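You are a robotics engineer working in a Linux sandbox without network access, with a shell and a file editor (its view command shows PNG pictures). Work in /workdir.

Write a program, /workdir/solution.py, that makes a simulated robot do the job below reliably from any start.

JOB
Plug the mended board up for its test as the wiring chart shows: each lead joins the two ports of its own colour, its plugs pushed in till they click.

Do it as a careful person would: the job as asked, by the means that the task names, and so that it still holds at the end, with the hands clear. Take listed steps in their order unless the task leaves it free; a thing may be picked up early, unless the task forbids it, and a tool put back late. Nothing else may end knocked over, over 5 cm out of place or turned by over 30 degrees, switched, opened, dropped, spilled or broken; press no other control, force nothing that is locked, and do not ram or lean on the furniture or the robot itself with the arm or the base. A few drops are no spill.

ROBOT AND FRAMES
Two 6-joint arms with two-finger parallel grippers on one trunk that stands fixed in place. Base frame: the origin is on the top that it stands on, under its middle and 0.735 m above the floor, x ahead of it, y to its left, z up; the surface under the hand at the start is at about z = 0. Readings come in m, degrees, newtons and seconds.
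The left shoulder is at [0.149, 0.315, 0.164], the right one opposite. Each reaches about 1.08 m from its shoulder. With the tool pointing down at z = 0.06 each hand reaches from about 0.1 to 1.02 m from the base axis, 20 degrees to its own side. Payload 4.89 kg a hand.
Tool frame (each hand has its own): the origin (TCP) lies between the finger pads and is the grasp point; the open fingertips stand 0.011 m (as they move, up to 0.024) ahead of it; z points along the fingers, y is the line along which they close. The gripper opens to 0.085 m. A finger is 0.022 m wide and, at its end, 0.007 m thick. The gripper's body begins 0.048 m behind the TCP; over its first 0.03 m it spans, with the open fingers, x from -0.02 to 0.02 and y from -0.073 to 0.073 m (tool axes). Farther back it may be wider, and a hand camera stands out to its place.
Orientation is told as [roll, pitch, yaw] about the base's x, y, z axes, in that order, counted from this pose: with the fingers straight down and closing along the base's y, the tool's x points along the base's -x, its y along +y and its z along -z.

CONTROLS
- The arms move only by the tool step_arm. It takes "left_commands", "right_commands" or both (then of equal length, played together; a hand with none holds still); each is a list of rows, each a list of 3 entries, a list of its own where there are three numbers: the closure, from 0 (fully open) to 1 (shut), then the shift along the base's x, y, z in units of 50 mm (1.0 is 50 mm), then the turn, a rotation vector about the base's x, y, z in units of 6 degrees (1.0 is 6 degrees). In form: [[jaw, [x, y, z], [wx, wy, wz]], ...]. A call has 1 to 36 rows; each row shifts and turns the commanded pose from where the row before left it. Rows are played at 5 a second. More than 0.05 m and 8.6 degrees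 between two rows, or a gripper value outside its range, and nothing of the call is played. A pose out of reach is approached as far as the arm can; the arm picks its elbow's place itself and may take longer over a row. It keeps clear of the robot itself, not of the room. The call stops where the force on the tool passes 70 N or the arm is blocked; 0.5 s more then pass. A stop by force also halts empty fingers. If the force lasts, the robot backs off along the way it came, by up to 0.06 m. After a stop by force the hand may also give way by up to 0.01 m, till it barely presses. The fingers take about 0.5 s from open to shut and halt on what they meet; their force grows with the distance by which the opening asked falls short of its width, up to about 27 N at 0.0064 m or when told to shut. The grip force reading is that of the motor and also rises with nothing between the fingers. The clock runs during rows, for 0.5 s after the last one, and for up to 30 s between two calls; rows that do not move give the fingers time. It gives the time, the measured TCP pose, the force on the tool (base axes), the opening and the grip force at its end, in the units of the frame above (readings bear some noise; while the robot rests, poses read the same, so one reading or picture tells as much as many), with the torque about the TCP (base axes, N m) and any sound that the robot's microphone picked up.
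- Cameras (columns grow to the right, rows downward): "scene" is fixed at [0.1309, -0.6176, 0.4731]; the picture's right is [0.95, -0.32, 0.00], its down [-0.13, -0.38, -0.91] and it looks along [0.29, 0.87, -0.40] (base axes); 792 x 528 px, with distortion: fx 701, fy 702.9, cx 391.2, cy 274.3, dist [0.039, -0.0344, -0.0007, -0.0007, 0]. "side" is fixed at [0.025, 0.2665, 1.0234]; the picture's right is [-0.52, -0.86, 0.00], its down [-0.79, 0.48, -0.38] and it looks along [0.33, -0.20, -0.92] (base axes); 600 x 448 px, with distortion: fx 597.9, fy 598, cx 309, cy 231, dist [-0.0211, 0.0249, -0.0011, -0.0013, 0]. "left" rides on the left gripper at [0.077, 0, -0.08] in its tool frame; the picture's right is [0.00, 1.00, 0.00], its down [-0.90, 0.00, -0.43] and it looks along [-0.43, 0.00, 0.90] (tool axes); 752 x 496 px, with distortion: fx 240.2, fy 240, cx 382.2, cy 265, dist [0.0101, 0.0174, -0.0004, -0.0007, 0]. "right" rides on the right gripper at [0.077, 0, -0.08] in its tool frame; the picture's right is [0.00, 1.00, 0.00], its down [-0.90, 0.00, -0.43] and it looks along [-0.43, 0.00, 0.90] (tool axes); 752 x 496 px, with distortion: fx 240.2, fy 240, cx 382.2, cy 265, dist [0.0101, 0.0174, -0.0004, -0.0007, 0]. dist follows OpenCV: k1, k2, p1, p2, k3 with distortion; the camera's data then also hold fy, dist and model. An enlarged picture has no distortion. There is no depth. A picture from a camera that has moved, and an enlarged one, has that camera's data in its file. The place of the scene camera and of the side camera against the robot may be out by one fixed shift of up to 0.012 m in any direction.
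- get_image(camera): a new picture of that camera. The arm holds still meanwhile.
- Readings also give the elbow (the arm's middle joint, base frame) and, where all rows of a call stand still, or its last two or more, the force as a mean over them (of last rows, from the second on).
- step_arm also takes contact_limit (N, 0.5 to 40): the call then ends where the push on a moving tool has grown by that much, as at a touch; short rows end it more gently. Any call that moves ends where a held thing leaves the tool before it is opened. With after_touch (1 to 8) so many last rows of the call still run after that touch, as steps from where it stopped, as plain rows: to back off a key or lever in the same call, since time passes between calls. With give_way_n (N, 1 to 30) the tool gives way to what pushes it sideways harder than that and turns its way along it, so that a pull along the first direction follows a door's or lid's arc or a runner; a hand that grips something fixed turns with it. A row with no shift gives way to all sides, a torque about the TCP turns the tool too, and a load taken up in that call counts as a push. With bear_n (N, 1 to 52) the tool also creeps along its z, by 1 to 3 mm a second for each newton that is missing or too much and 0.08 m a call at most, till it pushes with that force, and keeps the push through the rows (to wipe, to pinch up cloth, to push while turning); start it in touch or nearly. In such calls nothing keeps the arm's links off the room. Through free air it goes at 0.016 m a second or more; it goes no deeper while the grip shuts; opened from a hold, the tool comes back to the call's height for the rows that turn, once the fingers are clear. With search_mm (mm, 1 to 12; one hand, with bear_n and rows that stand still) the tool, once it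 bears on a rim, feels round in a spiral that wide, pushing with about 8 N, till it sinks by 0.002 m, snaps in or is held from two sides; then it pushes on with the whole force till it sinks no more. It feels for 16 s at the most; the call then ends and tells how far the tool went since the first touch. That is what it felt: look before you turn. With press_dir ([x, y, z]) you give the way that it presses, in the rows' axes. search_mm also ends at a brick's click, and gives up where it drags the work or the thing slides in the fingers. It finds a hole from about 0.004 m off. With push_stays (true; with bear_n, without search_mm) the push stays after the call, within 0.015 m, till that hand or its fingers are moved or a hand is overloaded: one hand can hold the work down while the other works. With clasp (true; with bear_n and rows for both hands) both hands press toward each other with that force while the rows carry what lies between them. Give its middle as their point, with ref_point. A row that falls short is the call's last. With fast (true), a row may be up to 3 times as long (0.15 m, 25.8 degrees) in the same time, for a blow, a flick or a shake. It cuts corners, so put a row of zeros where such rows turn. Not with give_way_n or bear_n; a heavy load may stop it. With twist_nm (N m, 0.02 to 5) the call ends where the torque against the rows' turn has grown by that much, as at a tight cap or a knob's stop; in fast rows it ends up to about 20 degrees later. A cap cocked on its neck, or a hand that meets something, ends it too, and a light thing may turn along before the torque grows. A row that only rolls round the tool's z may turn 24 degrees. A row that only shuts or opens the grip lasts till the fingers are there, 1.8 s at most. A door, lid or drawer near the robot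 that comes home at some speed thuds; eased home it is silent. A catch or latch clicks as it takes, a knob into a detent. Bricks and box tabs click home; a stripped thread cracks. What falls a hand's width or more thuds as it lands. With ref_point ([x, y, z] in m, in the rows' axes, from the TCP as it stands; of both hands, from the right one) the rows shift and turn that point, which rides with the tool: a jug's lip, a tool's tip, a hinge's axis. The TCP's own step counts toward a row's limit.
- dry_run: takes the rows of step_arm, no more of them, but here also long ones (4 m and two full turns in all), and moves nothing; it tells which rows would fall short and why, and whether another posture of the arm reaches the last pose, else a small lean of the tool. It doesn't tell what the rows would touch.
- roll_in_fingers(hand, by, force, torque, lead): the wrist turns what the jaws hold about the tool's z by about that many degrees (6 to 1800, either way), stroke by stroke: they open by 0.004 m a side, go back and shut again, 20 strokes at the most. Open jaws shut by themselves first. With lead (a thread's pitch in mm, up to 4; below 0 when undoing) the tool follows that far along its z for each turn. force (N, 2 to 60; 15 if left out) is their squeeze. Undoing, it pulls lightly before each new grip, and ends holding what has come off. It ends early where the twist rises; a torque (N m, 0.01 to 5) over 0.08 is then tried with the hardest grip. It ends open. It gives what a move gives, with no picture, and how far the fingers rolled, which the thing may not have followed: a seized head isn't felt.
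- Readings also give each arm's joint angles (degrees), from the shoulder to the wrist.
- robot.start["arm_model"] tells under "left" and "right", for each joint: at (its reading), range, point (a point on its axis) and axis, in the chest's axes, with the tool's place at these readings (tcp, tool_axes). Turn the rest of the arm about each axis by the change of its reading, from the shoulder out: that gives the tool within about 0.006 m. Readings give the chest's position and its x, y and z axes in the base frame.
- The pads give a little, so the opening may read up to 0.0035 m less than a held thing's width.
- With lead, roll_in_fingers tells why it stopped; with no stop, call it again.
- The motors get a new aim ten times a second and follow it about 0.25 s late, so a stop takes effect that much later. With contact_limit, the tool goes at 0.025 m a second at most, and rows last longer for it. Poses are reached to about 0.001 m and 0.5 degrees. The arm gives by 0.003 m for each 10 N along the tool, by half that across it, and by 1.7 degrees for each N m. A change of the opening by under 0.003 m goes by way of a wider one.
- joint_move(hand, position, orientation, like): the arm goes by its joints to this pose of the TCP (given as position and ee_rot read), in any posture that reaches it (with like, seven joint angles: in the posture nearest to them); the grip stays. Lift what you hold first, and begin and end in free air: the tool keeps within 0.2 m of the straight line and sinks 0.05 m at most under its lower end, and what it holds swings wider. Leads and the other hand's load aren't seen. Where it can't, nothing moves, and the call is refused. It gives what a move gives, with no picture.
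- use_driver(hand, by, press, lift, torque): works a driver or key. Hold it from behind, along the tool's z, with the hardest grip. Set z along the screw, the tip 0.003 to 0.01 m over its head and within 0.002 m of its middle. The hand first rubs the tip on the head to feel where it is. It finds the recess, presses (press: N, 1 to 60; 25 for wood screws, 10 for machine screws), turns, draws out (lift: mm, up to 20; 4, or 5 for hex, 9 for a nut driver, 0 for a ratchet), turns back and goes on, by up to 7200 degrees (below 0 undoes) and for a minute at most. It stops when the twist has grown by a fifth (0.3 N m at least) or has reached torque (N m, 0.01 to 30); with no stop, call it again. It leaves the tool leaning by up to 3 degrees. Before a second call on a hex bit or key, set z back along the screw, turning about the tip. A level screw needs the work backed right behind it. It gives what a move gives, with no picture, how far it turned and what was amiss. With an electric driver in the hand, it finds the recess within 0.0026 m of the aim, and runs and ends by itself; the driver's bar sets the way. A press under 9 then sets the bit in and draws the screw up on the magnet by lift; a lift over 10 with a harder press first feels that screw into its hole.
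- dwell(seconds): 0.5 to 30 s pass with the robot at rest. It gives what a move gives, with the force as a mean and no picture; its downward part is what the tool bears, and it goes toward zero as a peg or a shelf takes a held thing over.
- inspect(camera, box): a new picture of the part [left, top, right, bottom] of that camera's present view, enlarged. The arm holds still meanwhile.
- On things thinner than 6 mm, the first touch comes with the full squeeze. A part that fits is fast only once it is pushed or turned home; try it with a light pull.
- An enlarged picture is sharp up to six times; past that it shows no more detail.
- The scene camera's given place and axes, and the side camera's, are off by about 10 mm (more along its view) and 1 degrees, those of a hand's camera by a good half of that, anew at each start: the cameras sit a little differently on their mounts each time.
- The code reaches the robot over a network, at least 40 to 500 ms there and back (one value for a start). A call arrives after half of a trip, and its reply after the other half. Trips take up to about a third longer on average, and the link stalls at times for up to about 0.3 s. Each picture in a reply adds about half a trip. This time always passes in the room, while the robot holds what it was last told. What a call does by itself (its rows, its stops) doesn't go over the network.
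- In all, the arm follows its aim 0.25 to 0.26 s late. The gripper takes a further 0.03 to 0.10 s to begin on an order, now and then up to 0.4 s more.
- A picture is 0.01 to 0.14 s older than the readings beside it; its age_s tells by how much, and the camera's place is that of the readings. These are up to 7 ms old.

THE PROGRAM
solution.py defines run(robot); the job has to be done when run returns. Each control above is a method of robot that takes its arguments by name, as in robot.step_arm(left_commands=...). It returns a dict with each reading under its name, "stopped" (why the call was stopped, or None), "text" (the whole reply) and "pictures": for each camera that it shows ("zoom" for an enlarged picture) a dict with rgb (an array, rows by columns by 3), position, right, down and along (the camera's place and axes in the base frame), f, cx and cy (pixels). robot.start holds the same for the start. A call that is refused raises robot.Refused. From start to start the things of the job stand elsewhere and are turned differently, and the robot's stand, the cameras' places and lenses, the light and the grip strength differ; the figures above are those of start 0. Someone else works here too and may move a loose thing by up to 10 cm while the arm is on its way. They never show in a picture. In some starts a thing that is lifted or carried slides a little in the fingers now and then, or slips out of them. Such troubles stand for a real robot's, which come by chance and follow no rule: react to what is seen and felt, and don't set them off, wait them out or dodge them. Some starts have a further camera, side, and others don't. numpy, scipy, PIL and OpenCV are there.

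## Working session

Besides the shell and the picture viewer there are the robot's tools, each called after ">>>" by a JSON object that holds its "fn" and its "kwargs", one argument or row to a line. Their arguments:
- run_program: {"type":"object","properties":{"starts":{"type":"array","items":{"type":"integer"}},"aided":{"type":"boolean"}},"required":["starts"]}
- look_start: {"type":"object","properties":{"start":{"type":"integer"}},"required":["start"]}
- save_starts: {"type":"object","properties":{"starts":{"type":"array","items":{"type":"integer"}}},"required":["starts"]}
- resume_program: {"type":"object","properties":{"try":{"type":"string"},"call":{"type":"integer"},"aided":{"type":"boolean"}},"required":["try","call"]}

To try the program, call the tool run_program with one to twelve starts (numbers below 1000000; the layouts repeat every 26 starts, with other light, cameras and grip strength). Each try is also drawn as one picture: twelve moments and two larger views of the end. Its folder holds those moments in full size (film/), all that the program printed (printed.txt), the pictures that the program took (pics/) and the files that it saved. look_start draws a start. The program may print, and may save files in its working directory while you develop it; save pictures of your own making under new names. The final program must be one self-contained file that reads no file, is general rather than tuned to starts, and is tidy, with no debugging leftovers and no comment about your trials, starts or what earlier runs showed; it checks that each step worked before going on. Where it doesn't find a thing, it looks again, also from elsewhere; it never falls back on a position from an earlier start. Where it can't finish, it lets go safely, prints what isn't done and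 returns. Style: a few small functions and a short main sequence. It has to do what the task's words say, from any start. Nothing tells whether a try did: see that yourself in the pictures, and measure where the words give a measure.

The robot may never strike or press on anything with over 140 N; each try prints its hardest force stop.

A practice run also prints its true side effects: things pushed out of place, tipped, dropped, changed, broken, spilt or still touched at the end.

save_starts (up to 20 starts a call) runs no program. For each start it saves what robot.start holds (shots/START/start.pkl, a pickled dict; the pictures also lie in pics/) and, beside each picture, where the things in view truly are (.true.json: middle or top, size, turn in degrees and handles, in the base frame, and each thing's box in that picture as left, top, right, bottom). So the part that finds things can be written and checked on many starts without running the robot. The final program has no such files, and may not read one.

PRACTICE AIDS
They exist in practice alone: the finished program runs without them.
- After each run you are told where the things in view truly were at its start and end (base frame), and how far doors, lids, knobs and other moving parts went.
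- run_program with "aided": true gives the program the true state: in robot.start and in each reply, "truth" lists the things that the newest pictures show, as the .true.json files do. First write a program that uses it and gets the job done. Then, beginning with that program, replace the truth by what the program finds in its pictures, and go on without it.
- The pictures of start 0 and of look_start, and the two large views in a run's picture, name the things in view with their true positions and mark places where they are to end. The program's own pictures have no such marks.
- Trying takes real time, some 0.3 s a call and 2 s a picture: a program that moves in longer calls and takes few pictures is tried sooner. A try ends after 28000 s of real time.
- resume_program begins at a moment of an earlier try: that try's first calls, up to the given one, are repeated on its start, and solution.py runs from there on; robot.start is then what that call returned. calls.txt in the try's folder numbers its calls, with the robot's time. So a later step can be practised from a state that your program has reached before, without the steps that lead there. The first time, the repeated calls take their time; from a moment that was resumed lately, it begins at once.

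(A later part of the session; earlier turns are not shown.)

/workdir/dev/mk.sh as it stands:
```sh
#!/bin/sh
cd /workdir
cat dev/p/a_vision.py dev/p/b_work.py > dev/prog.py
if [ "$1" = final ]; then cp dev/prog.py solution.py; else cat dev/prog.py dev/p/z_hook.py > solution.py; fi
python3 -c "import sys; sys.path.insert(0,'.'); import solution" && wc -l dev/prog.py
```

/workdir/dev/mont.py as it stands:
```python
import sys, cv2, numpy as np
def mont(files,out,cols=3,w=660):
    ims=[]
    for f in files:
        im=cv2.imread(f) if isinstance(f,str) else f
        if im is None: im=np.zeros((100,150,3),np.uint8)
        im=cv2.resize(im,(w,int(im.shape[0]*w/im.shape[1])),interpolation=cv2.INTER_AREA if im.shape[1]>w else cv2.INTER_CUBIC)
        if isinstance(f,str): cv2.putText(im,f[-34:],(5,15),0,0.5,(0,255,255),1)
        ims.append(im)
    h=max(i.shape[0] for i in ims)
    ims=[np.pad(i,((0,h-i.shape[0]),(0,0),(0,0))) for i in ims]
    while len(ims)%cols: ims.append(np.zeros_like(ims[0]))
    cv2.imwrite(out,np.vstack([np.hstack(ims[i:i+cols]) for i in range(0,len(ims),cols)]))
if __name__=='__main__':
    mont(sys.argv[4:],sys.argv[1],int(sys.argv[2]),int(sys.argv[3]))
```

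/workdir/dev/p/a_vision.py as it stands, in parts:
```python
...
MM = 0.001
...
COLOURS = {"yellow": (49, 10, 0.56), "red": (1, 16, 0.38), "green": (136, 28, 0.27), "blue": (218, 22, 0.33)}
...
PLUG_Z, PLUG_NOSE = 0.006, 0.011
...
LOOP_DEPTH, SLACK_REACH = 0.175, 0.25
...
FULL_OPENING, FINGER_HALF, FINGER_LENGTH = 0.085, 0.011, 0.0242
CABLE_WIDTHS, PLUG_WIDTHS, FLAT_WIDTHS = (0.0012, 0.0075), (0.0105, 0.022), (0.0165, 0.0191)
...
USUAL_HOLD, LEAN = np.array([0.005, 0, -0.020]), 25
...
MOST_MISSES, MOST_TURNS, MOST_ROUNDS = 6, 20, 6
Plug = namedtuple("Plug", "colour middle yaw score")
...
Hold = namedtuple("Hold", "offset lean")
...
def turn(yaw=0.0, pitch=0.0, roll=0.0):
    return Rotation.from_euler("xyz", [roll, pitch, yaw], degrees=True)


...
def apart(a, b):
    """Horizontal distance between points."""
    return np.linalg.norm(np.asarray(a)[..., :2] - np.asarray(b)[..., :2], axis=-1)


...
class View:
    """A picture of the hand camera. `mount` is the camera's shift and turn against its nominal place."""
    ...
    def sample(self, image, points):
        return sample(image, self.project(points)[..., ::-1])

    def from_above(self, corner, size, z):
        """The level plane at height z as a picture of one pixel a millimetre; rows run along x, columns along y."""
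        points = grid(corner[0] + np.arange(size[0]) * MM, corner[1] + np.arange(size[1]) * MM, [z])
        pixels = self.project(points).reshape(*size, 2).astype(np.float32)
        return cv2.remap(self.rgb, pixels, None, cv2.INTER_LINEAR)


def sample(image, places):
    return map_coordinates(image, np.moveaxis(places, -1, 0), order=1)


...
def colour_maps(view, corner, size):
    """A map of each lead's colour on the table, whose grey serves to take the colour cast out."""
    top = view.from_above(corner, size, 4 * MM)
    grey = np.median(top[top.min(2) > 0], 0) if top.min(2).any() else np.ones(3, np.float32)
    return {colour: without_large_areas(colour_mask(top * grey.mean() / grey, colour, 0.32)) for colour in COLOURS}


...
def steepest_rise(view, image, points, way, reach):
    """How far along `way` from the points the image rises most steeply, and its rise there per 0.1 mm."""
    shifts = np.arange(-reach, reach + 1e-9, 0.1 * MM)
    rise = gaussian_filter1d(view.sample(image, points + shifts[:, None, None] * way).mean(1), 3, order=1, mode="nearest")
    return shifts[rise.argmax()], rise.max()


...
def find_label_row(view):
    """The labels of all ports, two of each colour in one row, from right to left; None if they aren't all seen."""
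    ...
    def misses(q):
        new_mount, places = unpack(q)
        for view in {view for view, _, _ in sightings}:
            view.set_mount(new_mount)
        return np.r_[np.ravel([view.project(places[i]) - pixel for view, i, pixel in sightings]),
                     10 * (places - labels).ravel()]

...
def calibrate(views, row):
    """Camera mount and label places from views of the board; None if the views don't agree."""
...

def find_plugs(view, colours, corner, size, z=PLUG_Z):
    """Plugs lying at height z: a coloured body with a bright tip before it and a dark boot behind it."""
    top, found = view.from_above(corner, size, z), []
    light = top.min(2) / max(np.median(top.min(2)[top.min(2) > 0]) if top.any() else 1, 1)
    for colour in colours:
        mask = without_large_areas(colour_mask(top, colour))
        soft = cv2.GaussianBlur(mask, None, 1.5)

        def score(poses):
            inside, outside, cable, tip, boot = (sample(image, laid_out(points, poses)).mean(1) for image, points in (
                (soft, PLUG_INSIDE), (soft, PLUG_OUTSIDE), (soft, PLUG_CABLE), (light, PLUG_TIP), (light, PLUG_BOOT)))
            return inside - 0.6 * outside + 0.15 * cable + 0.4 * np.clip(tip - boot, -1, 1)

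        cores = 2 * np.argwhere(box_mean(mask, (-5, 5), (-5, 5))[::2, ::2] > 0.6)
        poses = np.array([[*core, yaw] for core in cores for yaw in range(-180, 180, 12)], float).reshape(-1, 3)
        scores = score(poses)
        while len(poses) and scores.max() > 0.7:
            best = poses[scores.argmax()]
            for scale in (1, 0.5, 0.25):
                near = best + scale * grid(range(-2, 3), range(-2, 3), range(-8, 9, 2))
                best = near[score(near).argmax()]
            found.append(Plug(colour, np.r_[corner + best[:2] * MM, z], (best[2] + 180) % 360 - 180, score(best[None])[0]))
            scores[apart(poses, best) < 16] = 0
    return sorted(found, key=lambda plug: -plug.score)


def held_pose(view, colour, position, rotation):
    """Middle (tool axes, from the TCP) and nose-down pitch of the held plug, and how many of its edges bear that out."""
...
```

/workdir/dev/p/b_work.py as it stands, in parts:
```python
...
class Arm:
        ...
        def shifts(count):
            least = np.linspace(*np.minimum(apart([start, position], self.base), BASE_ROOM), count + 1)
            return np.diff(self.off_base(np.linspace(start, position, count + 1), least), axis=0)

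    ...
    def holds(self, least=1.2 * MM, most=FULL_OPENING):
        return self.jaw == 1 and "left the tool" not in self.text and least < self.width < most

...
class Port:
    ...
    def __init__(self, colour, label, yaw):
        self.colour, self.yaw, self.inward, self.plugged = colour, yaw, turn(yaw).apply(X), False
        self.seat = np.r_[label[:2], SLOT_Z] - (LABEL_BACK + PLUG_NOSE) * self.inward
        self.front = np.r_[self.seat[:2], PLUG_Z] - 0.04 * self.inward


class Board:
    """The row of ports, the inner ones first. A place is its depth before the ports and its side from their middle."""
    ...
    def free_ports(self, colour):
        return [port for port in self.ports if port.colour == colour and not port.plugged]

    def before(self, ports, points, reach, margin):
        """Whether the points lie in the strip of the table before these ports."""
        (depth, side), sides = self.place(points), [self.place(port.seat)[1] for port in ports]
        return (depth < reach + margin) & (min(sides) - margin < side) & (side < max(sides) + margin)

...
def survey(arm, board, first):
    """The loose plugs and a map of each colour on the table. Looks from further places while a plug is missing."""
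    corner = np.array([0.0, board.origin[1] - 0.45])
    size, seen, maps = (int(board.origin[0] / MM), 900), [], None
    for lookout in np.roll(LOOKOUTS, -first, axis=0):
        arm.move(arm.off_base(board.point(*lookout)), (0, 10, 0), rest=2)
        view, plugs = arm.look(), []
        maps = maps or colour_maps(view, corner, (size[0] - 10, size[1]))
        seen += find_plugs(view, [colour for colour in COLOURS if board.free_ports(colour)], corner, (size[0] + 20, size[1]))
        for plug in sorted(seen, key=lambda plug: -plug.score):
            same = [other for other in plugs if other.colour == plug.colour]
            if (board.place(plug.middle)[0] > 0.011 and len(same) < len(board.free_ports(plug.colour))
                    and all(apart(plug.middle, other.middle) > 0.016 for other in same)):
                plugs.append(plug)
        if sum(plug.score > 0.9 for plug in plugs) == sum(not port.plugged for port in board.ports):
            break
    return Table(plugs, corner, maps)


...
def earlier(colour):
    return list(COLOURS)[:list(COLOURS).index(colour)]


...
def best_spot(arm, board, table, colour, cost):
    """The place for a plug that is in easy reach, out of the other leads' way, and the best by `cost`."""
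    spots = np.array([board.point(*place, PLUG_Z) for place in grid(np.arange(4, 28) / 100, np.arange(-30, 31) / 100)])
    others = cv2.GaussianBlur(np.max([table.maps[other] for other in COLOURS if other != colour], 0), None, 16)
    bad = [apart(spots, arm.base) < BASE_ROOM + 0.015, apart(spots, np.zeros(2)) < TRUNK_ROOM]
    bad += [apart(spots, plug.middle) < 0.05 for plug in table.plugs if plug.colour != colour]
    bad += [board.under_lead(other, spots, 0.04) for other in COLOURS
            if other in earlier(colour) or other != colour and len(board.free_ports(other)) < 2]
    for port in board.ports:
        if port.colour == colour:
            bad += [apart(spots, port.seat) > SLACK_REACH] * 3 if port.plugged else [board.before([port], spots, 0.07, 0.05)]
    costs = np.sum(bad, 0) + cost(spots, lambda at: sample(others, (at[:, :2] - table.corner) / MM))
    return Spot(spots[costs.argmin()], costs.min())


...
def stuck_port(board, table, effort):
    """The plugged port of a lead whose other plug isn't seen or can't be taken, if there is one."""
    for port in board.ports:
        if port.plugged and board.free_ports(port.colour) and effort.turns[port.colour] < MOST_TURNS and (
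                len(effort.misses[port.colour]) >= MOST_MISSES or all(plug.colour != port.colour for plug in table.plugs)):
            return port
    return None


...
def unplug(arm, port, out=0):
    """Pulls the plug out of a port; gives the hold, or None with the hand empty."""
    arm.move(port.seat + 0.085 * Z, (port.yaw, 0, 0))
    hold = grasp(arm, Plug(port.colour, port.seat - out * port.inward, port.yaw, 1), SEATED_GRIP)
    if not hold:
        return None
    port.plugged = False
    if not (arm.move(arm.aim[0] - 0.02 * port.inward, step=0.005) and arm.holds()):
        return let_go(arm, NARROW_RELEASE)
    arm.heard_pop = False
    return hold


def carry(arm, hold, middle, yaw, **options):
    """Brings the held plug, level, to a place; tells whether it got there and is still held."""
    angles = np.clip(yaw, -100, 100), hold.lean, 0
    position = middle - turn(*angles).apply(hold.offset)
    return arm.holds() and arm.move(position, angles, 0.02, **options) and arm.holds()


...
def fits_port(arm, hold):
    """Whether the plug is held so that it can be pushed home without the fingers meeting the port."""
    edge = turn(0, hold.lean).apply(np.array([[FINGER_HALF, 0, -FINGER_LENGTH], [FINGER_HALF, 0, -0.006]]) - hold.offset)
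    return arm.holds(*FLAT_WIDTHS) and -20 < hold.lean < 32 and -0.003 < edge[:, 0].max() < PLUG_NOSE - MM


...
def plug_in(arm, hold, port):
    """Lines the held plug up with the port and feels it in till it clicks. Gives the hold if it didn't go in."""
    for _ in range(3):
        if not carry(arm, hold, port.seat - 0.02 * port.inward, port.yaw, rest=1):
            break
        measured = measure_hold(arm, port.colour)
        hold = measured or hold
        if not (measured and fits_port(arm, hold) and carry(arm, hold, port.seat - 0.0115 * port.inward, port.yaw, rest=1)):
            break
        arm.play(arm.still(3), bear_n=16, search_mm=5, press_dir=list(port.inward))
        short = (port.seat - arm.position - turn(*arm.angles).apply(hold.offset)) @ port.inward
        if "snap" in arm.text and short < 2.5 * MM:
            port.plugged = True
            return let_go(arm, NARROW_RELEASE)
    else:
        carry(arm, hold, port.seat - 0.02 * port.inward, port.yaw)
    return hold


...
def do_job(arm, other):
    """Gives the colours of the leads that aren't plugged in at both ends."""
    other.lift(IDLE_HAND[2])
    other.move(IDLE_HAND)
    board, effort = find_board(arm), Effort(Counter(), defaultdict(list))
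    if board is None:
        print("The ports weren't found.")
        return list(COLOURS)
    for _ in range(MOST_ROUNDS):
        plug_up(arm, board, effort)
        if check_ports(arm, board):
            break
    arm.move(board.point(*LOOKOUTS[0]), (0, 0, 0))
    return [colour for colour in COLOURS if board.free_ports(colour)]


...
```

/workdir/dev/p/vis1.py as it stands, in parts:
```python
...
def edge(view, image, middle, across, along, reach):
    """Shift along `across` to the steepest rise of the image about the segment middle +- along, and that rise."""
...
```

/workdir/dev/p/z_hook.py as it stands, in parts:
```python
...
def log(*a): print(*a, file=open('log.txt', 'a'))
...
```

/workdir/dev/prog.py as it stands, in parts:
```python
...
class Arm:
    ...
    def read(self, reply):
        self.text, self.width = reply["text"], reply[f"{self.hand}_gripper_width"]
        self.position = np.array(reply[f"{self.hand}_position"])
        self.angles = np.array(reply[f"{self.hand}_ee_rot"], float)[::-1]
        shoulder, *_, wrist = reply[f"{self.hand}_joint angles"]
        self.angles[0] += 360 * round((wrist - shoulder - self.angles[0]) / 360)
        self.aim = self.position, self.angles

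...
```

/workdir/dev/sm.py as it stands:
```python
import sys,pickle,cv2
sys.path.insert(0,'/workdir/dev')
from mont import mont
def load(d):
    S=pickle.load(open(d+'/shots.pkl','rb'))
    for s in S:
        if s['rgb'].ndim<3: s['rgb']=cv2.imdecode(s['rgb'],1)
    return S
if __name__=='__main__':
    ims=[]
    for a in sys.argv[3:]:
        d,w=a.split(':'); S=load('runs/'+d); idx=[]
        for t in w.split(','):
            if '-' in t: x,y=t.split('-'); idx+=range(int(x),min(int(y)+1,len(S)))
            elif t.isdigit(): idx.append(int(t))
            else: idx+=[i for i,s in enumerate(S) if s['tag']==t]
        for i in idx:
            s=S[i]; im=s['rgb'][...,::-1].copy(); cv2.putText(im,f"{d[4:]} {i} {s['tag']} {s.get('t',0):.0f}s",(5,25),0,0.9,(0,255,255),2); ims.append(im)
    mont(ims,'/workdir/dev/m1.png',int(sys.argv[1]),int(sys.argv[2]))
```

```bash
cd /workdir && python3 dev/sum.py 032 | cut -c1-420; grep "plug_stands_out" runs/032_start128/log.txt | cut -c1-200; python3 dev/sm.py 4 400 032_start128:check_ports
```

```text
032_start128  b Y. Y. r(-32,0,20)[lean25] R^!DROP R(-3,0,34)[lean25]!thud!DROP^! R(-5,0,27)[yaw-186]^. R!DROP!fail@341 R(-3,0,27)[lean25] R(-10,0,34)<n9,p11> g[lean25] G. G.!DROP!fail@500 G(-3,0,27)[lean25]!stop!miss@524 G.!DROP!fail@549 G(-10,0,34)[lean25]<n10,p-24> B. B(-5,0,27).++++++++
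032_start129  b^ Y^. Y.!DROP!fail@147 Y(-3,0,27)[lean25]!stop!miss@166 Y(-5,0,27). r!stop R^!DROP!fail@261 R(-3,0,34)[lean25]!thud!DROP^! R(-10,0,34)[yaw-216]!DROP!miss@325 R[lean25][yaw-226]!stop!DROP^! R(-3,0,34)^<n10,p6> R. G. G. B<n10,p-10> B.++++++++
032_start134  b Y!DROP!fail@85 Y(-3,0,34)[lean25]!stop<n9,p-23> Y. R^. R(-5,0,27)!stop!roll-!miss@217 R(-3,0,27)[lean25]!stop R(-10,0,34). g G. G!DROP!fail@350 G(-3,0,34)[lean25]!DROP!fail@374 G. B. B.++++++++
032_start137  b b(-3,0,34)!stop^ Y^. Y. r!DROP R!DROP!miss@231 R(-3,0,34)[lean25]<n9,p-24> R!DROP!stop R(-3,0,34)[lean25] R(-10,0,34).!DROP!fail@351 R[lean25]<n10,p-18> G. G!DROP!fail@441 G(-3,0,34)[lean25] G. B[yaw-232]<n10,p12> B[yaw-140].++++++++
032_start141  b b^!stop r Y!DROP!miss@169 Y(-3,0,34)[lean25]^ Y(-10,0,34)^. Y. R. R!DROP R(-3,0,27)[lean25]!stop!stop R(-10,0,34)!DROP R[lean25]<n10,p-21> G. G. B<n10,p18>!DROP!fail@547 B(-3,0,27)[lean25]!DROP^! B(-10,0,34)^. B[yaw-166].+ 3.5!pop[unplug]<n10,p-6>+++++++++ -0.9++++
032_start144  b^ Y. Y.!DROP!fail@132 Y(-3,0,27)[lean25]!stop Y(-10,0,34)!DROP Y[lean25]<n7,p-24> r!DROP R. R!DROP!miss@284 R(-3,0,34)[lean25] R(-10,0,34)!DROP!fail@339 R[lean25]<n9,p-16> G. G. B. B.++++++++
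032_start150  b^ Y. Y. R!DROP!miss@148 R(-3,0,34)[lean25]!DROP!miss@167 R^.!DROP!fail@207 R(-10,0,34)[lean25]!thud!DROP^! R(-3,0,27)[yaw-180]^. R[yaw-135]. g[lean25] G.!DROP!fail@377 G(-3,0,27)[lean25]!stop!miss@394 G^. G[yaw126]. B. B.++++++++
032_start155  b!thud!DROP^! Y!thud!DROP^! Y(-3,0,34)[lean25]!DROP[lean25]^<n9,p-26>!fail@162 Y^<n9,p-11> Y.!DROP!fail@247 Y(-3,0,34)[lean25]!roll+!miss@279 Y(-10,0,34)!DROP Y[lean25]!roll+!miss@336 Y(-3,0,34)!roll-!miss@365 Y(-10,0,34)[lean25]!DROP!fail@389 Y!pop[unplug]^. Y!roll-!miss@468 Y(-3,0,34)[lean25]!roll+!miss@496 Y(-10,0,34)!stop Y[lean25]!roll+!miss@554 Y(-3,0,34)!roll-!miss@582 Y(-10,0,34)[lean25]<n10,p-2
plug_stands_out t=661.9 red 0.2 seat [ 0.3776 -0.0845  0.0325] true ('r', [0.379, -0.085, 0.031], 0.0, 92) [0.1s]
plug_stands_out t=664.8 yellow 0.7 seat [0.3776 0.0205 0.0325] true ('y', [0.378, 0.02, 0.03], -1.0, 96) [0.1s]
plug_stands_out t=667.4 red -0.3 seat [0.3776 0.1046 0.0325] true ('r', [0.379, 0.104, 0.032], 0.0, 90) [0.1s]
plug_stands_out t=669.9 yellow -0.4 seat [0.3775 0.1486 0.0325] true ('y', [0.379, 0.148, 0.032], 1.0, 90) [0.1s]
plug_stands_out t=672.5 green -0.0 seat [0.3775 0.1927 0.0325] true ('g', [0.379, 0.192, 0.032], 0.0, 90) [0.1s]
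plug_stands_out t=675.0 blue -0.0 seat [0.3774 0.2366 0.0325] true ('b', [0.379, 0.236, 0.032], 0.0, 91) [0.1s]
plug_stands_out t=677.7 green -0.1 seat [0.3774 0.3207 0.0325] true ('g', [0.379, 0.32, 0.032], 0.0, 89) [0.1s]
plug_stands_out t=680.5 blue -0.2 seat [0.3774 0.4257 0.0325] true ('b', [0.379, 0.425, 0.032], 0.0, 90) [0.1s]
```

View /workdir/dev/m1.png

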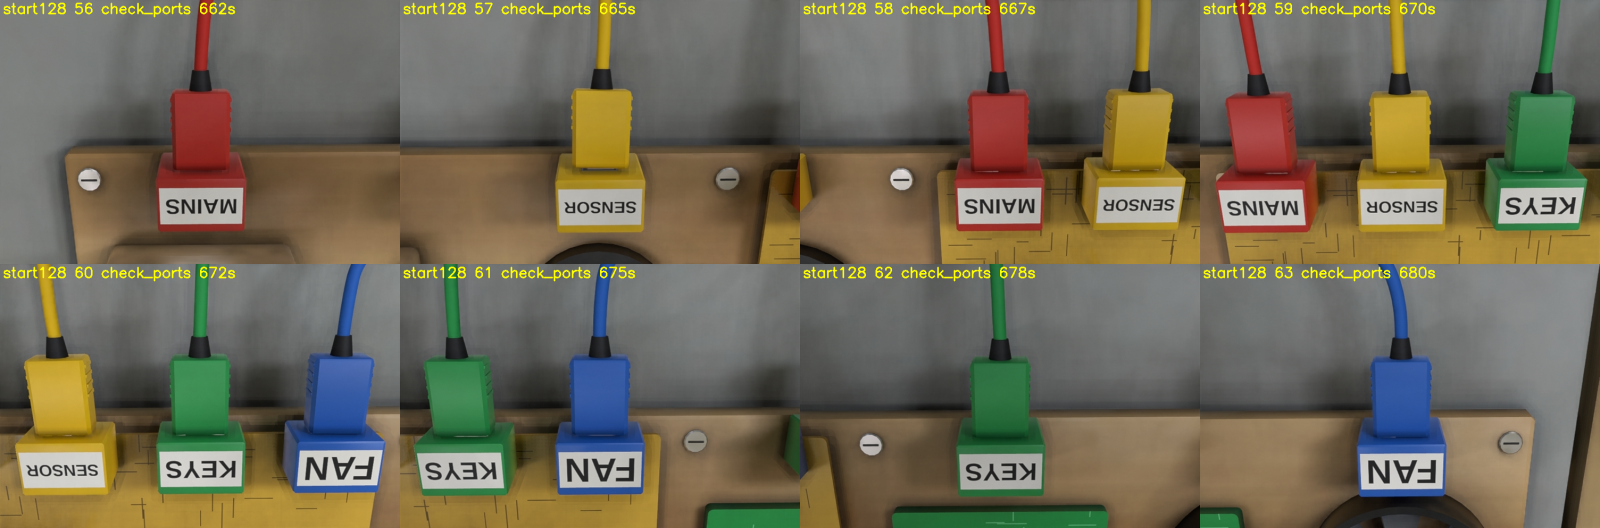

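```bash
cd /workdir && python3 - <<'EOF'
import re,glob,numpy as np
R=[];odd=[]
for d in sorted(glob.glob('runs/02[4-9]*')+glob.glob('runs/03*')):
    try: L=open(d+'/log.txt').read()
    except: continue
    ms=re.findall(r"plug_stands_out t=\S+ (\w+) (\S+) seat \[(.*?)\] true (.*?) \[\d",L)
    for c,v,s,t in ms:
        if v in('None',): continue
        v=float(v); R.append(v)
        if v>0.3: odd.append((d[5:],c,v,t))
R=np.array(R); print(len(R),np.percentile(R,[0,1,5,50,95,98,99]))
for o in odd: print(*o)
EOF
```

```text
623 [-1.9   -0.878 -0.6   -0.1    0.3    0.5    0.578]
024_start42 blue 0.6 ('b',
024_start49 red 0.6 ('r',
024_start50 blue 0.4 ('b',
024_start51 green 0.4 ('g',
024_start55 blue 1.9 ('b',
024_start59 blue 0.5 ('b',
028_start28 green 0.4 ('g',
028_start28 blue 0.8 ('b',
028_start77 blue 0.5 ('b',
029_start46 red 0.4 ('r',
029_start51 red 0.5 ('r',
029_start55 blue 0.4 ('b',
030_start104 red 0.4 None
030_start105 red 0.5 None
030_start107 red 0.6 None
030_start108 green 0.5 None
030_start111 red 0.4 None
030_start112 blue 0.4 None
031_start119 blue 0.5 None
031_start125 blue 0.4 None
031_start127 red 0.4 None
032_start128 yellow 0.7 ('y',
032_start134 blue 0.4 ('b',
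032_start141 yellow 3.5 ('y',
032_start150 blue 0.4 ('b',
032_start150 green 0.5 ('g',
032_start155 red 0.5 ('r',
```

```bash
cd /workdir && dev/mk.sh final >/dev/null && cp dev/prog.py /tmp/before.py && awk 'length>120{print FNR": "$0}' dev/prog.py
```

```text
115:     return np.float32((abs((hue - middle + 180) % 360 - 180) < spread) & (saturation > min(least, enough)) & (value > 25))
140:     rise = gaussian_filter1d(view.sample(image, points + shifts[:, None, None] * way).mean(1), 3, order=1, mode="nearest")
177:         (near, rise), (far, fall) = (steepest_rise(view, white, line - half * way, way, 2 * MM) for way in (axis, -axis))
259:             found.append(Plug(colour, np.r_[corner + best[:2] * MM, z], (best[2] + 180) % 360 - 180, score(best[None])[0]))
265:     """Middle (tool axes, from the TCP) and nose-down pitch of the held plug, and how many of its edges bear that out."""
268:     edges = [(tint, (-19.1, 0, 2), -X), (tint, (-12.5, 0, 2.9), Z), (tint, (10.5, 0, 5.8), -X), (light, (19.3, 0, 1.9), -X)]
475:         seen += find_plugs(view, [colour for colour in COLOURS if board.free_ports(colour)], corner, (size[0] + 20, size[1]))
522:             bad += [apart(spots, port.seat) > SLACK_REACH] * 3 if port.plugged else [board.before([port], spots, 0.07, 0.05)]
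528:     """A place near by with room behind it for the lead, on the plug's own side of its partner, which may follow half way."""
556:                 len(effort.misses[port.colour]) >= MOST_MISSES or all(plug.colour != port.colour for plug in table.plugs)):
562:     """The plug to take next with its port, or with None if it is only to be moved aside; None if nothing can be done."""
564:         return len(effort.misses[plug.colour]) // MOST_MISSES, len(board.free_ports(plug.colour)), len(earlier(plug.colour))
611:                 + 300 * (1 - sample(maps[plug.colour], pads).mean()) + sample(things, low).sum() * (0.25 if grip.height else 1)
620:     for skew, spin, lean in product((0, 25, -25), (0, -np.copysign(360, plug.yaw)), (grip.lean, LEAN - grip.lean, -LEAN)):
631:     """Comes down round a plug or its cable and shuts the fingers; gives the hold, or None with the hand empty and clear."""
641:         offset = np.maximum(turn(*arm.angles).inv().apply(plug.middle - arm.position) * (X + Z), [-1, 0, -FINGER_LENGTH])
722:     edge = turn(0, hold.lean).apply(np.array([[FINGER_HALF, 0, -FINGER_LENGTH], [FINGER_HALF, 0, -0.006]]) - hold.offset)
727:     """The hold as the camera sees it, with the lean that leaves the plug a little nose-up; None if it isn't made out."""
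741:         if not (measured and fits_port(arm, hold) and carry(arm, hold, port.seat - 0.0115 * port.inward, port.yaw, rest=1)):
824:     print(f"Not done: not plugged in at both ends: {', '.join(undone)}." if undone else "All four leads are plugged in.")
```

```bash
cd /workdir && python3 - <<'EOF'
def sub(p,pairs):
    s=open(p).read()
    for a,b in pairs:
        assert s.count(a)==1,a
        s=s.replace(a,b)
    open(p,'w').write(s)
sub('dev/p/a_vision.py',[
('''    return np.float32((abs((hue - middle + 180) % 360 - 180) < spread) & (saturation > min(least, enough)) & (value > 25))
''','''    right_hue = abs((hue - middle + 180) % 360 - 180) < spread
    return np.float32(right_hue & (saturation > min(least, enough)) & (value > 25))
'''),
('''    rise = gaussian_filter1d(view.sample(image, points + shifts[:, None, None] * way).mean(1), 3, order=1, mode="nearest")
''','''    profile = view.sample(image, points + shifts[:, None, None] * way).mean(1)
    rise = gaussian_filter1d(profile, 3, order=1, mode="nearest")
'''),
('''        (near, rise), (far, fall) = (steepest_rise(view, white, line - half * way, way, 2 * MM) for way in (axis, -axis))
''','''        near, rise = steepest_rise(view, white, line - half * axis, axis, 2 * MM)
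        far, fall = steepest_rise(view, white, line + half * axis, -axis, 2 * MM)
'''),
('''            found.append(Plug(colour, np.r_[corner + best[:2] * MM, z], (best[2] + 180) % 360 - 180, score(best[None])[0]))
''','''            middle, yaw = np.r_[corner + best[:2] * MM, PLUG_Z], (best[2] + 180) % 360 - 180
            found.append(Plug(colour, middle, yaw, score(best[None])[0]))
'''),
('''def find_plugs(view, colours, corner, size, z=PLUG_Z):
    """Plugs lying at height z: a coloured body with a bright tip before it and a dark boot behind it."""
    top, found = view.from_above(corner, size, z), []
''','''def find_plugs(view, colours, corner, size):
    """Plugs lying on the table: a coloured body with a bright tip before it and a dark boot behind it."""
    top, found = view.from_above(corner, size, PLUG_Z), []
'''),
('''    """Middle (tool axes, from the TCP) and nose-down pitch of the held plug, and how many of its edges bear that out."""''',
 '''    """Middle (tool axes, from the TCP) and nose-down pitch of the held plug, and how many edges bear that out."""'''),
('''    edges = [(tint, (-19.1, 0, 2), -X), (tint, (-12.5, 0, 2.9), Z), (tint, (10.5, 0, 5.8), -X), (light, (19.3, 0, 1.9), -X)]
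''','''    edges = [(tint, (-19.1, 0, 2), -X), (tint, (-12.5, 0, 2.9), Z), (tint, (10.5, 0, 5.8), -X),
             (light, (19.3, 0, 1.9), -X)]
'''),
])
sub('dev/p/b_work.py',[
('''    size, seen, maps = (int(board.origin[0] / MM), 900), [], None
''','''    depth, seen, maps = int(board.origin[0] / MM), [], None
'''),
('''        maps = maps or colour_maps(view, corner, (size[0] - 10, size[1]))
        seen += find_plugs(view, [colour for colour in COLOURS if board.free_ports(colour)], corner, (size[0] + 20, size[1]))
''','''        maps = maps or colour_maps(view, corner, (depth - 10, 900))
        seen += find_plugs(view, board.open_colours(), corner, (depth + 20, 900))
'''),
('''    def before(self, ports, points, reach, margin):''','''    def open_colours(self):
        return [colour for colour in COLOURS if self.free_ports(colour)]

    def before(self, ports, points, reach, margin):'''),
('''    return [colour for colour in COLOURS if board.free_ports(colour)]
''','''    return board.open_colours()
'''),
('''        if port.colour == colour:
            bad += [apart(spots, port.seat) > SLACK_REACH] * 3 if port.plugged else [board.before([port], spots, 0.07, 0.05)]
''','''        if port.colour == colour and port.plugged:
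            bad += [apart(spots, port.seat) > SLACK_REACH] * 3
        elif port.colour == colour:
            bad += [board.before([port], spots, 0.07, 0.05)]
'''),
('''    """A place near by with room behind it for the lead, on the plug's own side of its partner, which may follow half way."""''',
 '''    """A place near by with room behind it for the lead, on the plug's own side of its partner, which may follow it."""'''),
('''        if port.plugged and board.free_ports(port.colour) and effort.turns[port.colour] < MOST_TURNS and (
                len(effort.misses[port.colour]) >= MOST_MISSES or all(plug.colour != port.colour for plug in table.plugs)):
            return port
''','''        unseen = all(plug.colour != port.colour for plug in table.plugs)
        if (port.plugged and board.free_ports(port.colour) and effort.turns[port.colour] < MOST_TURNS
                and (unseen or len(effort.misses[port.colour]) >= MOST_MISSES)):
            return port
'''),
('''    """The plug to take next with its port, or with None if it is only to be moved aside; None if nothing can be done."""''',
 '''    """The plug to take next and its port (None if it is only to be moved aside); None if nothing can be done."""'''),
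('''        return len(effort.misses[plug.colour]) // MOST_MISSES, len(board.free_ports(plug.colour)), len(earlier(plug.colour))
''','''        setbacks = len(effort.misses[plug.colour]) // MOST_MISSES
        return setbacks, len(board.free_ports(plug.colour)), len(earlier(plug.colour))
'''),
('''                + 300 * (1 - sample(maps[plug.colour], pads).mean()) + sample(things, low).sum() * (0.25 if grip.height else 1)
''','''                + 300 * (1 - sample(maps[plug.colour], pads).mean())
                + sample(things, low).sum() * (0.25 if grip.height else 1)
'''),
('''    for skew, spin, lean in product((0, 25, -25), (0, -np.copysign(360, plug.yaw)), (grip.lean, LEAN - grip.lean, -LEAN)):
''','''    spins, leans = (0, -np.copysign(360, plug.yaw)), (grip.lean, LEAN - grip.lean, -LEAN)
    for skew, spin, lean in product((0, 25, -25), spins, leans):
'''),
('''    """Comes down round a plug or its cable and shuts the fingers; gives the hold, or None with the hand empty and clear."""''',
 '''    """Comes down round a plug or its cable and shuts the fingers; gives the hold, or None with the hand empty."""'''),
('''        offset = np.maximum(turn(*arm.angles).inv().apply(plug.middle - arm.position) * (X + Z), [-1, 0, -FINGER_LENGTH])
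        if arm.holds(*(CABLE_WIDTHS if grip.along < -PLUG_NOSE / MM else PLUG_WIDTHS)):
            return Hold(offset, angles[1])
''','''        along, _, height = turn(*arm.angles).inv().apply(plug.middle - arm.position)
        if arm.holds(*(CABLE_WIDTHS if grip.along < -PLUG_NOSE / MM else PLUG_WIDTHS)):
            return Hold(np.array([along, 0, max(height, -FINGER_LENGTH)]), angles[1])
'''),
('''    edge = turn(0, hold.lean).apply(np.array([[FINGER_HALF, 0, -FINGER_LENGTH], [FINGER_HALF, 0, -0.006]]) - hold.offset)
    return arm.holds(*FLAT_WIDTHS) and -20 < hold.lean < 32 and -0.003 < edge[:, 0].max() < PLUG_NOSE - MM
''','''    finger_edge = np.array([[FINGER_HALF, 0, -FINGER_LENGTH], [FINGER_HALF, 0, -0.006]])
    ahead = turn(0, hold.lean).apply(finger_edge - hold.offset)[:, 0].max()
    return arm.holds(*FLAT_WIDTHS) and -20 < hold.lean < 32 and -0.003 < ahead < PLUG_NOSE - MM
'''),
('''    """The hold as the camera sees it, with the lean that leaves the plug a little nose-up; None if it isn't made out."""''',
 '''    """The hold as the camera sees it, with the lean that leaves the plug a little nose-up; None if it isn't clear."""'''),
('''        if not (measured and fits_port(arm, hold) and carry(arm, hold, port.seat - 0.0115 * port.inward, port.yaw, rest=1)):
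''','''        if not (measured and fits_port(arm, hold) and carry(arm, hold, port.before_seat(0.0115), port.yaw, rest=1)):
'''),
('''        if not carry(arm, hold, port.seat - 0.02 * port.inward, port.yaw, rest=1):
''','''        if not carry(arm, hold, port.before_seat(0.02), port.yaw, rest=1):
'''),
('''        carry(arm, hold, port.seat - 0.02 * port.inward, port.yaw)
''','''        carry(arm, hold, port.before_seat(0.02), port.yaw)
'''),
('''Plug(port.colour, port.seat - out * port.inward, port.yaw, 1)''','''Plug(port.colour, port.before_seat(out), port.yaw, 1)'''),
('''        self.front = np.r_[self.seat[:2], PLUG_Z] - 0.04 * self.inward
''','''        self.front = np.r_[self.before_seat(0.04)[:2], PLUG_Z]

    def before_seat(self, distance):
        return self.seat - distance * self.inward
'''),
('''    print(f"Not done: not plugged in at both ends: {', '.join(undone)}." if undone else "All four leads are plugged in.")
''','''    if undone:
        print(f"Not done: these leads aren't plugged in at both ends: {', '.join(undone)}.")
    else:
        print("All four leads are plugged in.")
'''),
])
EOF
dev/mk.sh final; awk 'length>120{print FNR": "$0}' solution.py
python3 - <<'EOF'
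import ast,re
s=open('/workdir/solution.py').read(); t=ast.parse(s)
names=set()
for n in ast.walk(t):
    if isinstance(n,(ast.FunctionDef,ast.ClassDef)): names.add(n.name)
    if isinstance(n,ast.Name) and isinstance(n.ctx,ast.Store): names.add(n.id)
    if isinstance(n,ast.alias): names.add(n.asname or n.name)
print('used once:',[n for n in names if len(re.findall(r'\b'+n+r'\b',s))<2])
print([w for w in('open(','pickle','truth','start ','trial','TODO','debug') if w in s])
EOF
cat > dev/t_same.py <<'EOF'
import sys,pickle,cv2,glob,re; sys.path[:0]=['/workdir','/workdir/dev','/tmp']
import numpy as np, before as A, solution as B
from sm import load
S=load('runs/031_start124'); P=sorted(pickle.load(open('runs/031_start124/ports.pkl','rb')),key=lambda p:p[1][1]); labels=np.array([p[1]+[.021,0,0] for p in P]); labels[:,2]=.044
for M in (A,B):
    v=[M.View(s,np.zeros(6)) for s in S[:9]]; row=M.find_label_row(v[0]); mount,lab=M.calibrate(v,row)
    b=M.Board([c for c,_ in row],lab); s=[s for s in S if s['tag']=='survey'][0]; w=M.View(s,mount); corner=np.array([0,b.origin[1]-.45])
    pl=M.find_plugs(w,list(M.COLOURS),corner,(380,900)); h=[s for s in S if s['tag']=='measure_hold'][0]
    print(mount.round(5),lab.sum().round(6),b.ports[0].front.round(5),round(sum(p.score+p.yaw+p.middle.sum() for p in pl),5),M.held_pose(M.View(h,mount),'yellow',h['tcp'],M.Rotation.from_matrix(h['rot'])))
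EOF
python3 dev/t_same.py
```

```text
845 dev/prog.py
used once: []
[]
[-0.00144 -0.01095 -0.00265  0.00695  0.00411 -0.00393] 4.900237 [0.33794 0.14765 0.006  ] 152.56526 (array([ 4.16480686e-03, -9.90668295e-05, -1.88816033e-02]), np.float64(-0.21328386091684312), np.int64(10))
[-0.00144 -0.01095 -0.00265  0.00695  0.00411 -0.00393] 4.900237 [0.33794 0.14765 0.006  ] 152.56526 (array([ 4.16480686e-03, -9.90668295e-05, -1.88816033e-02]), np.float64(-0.21328386091684312), np.int64(10))
```

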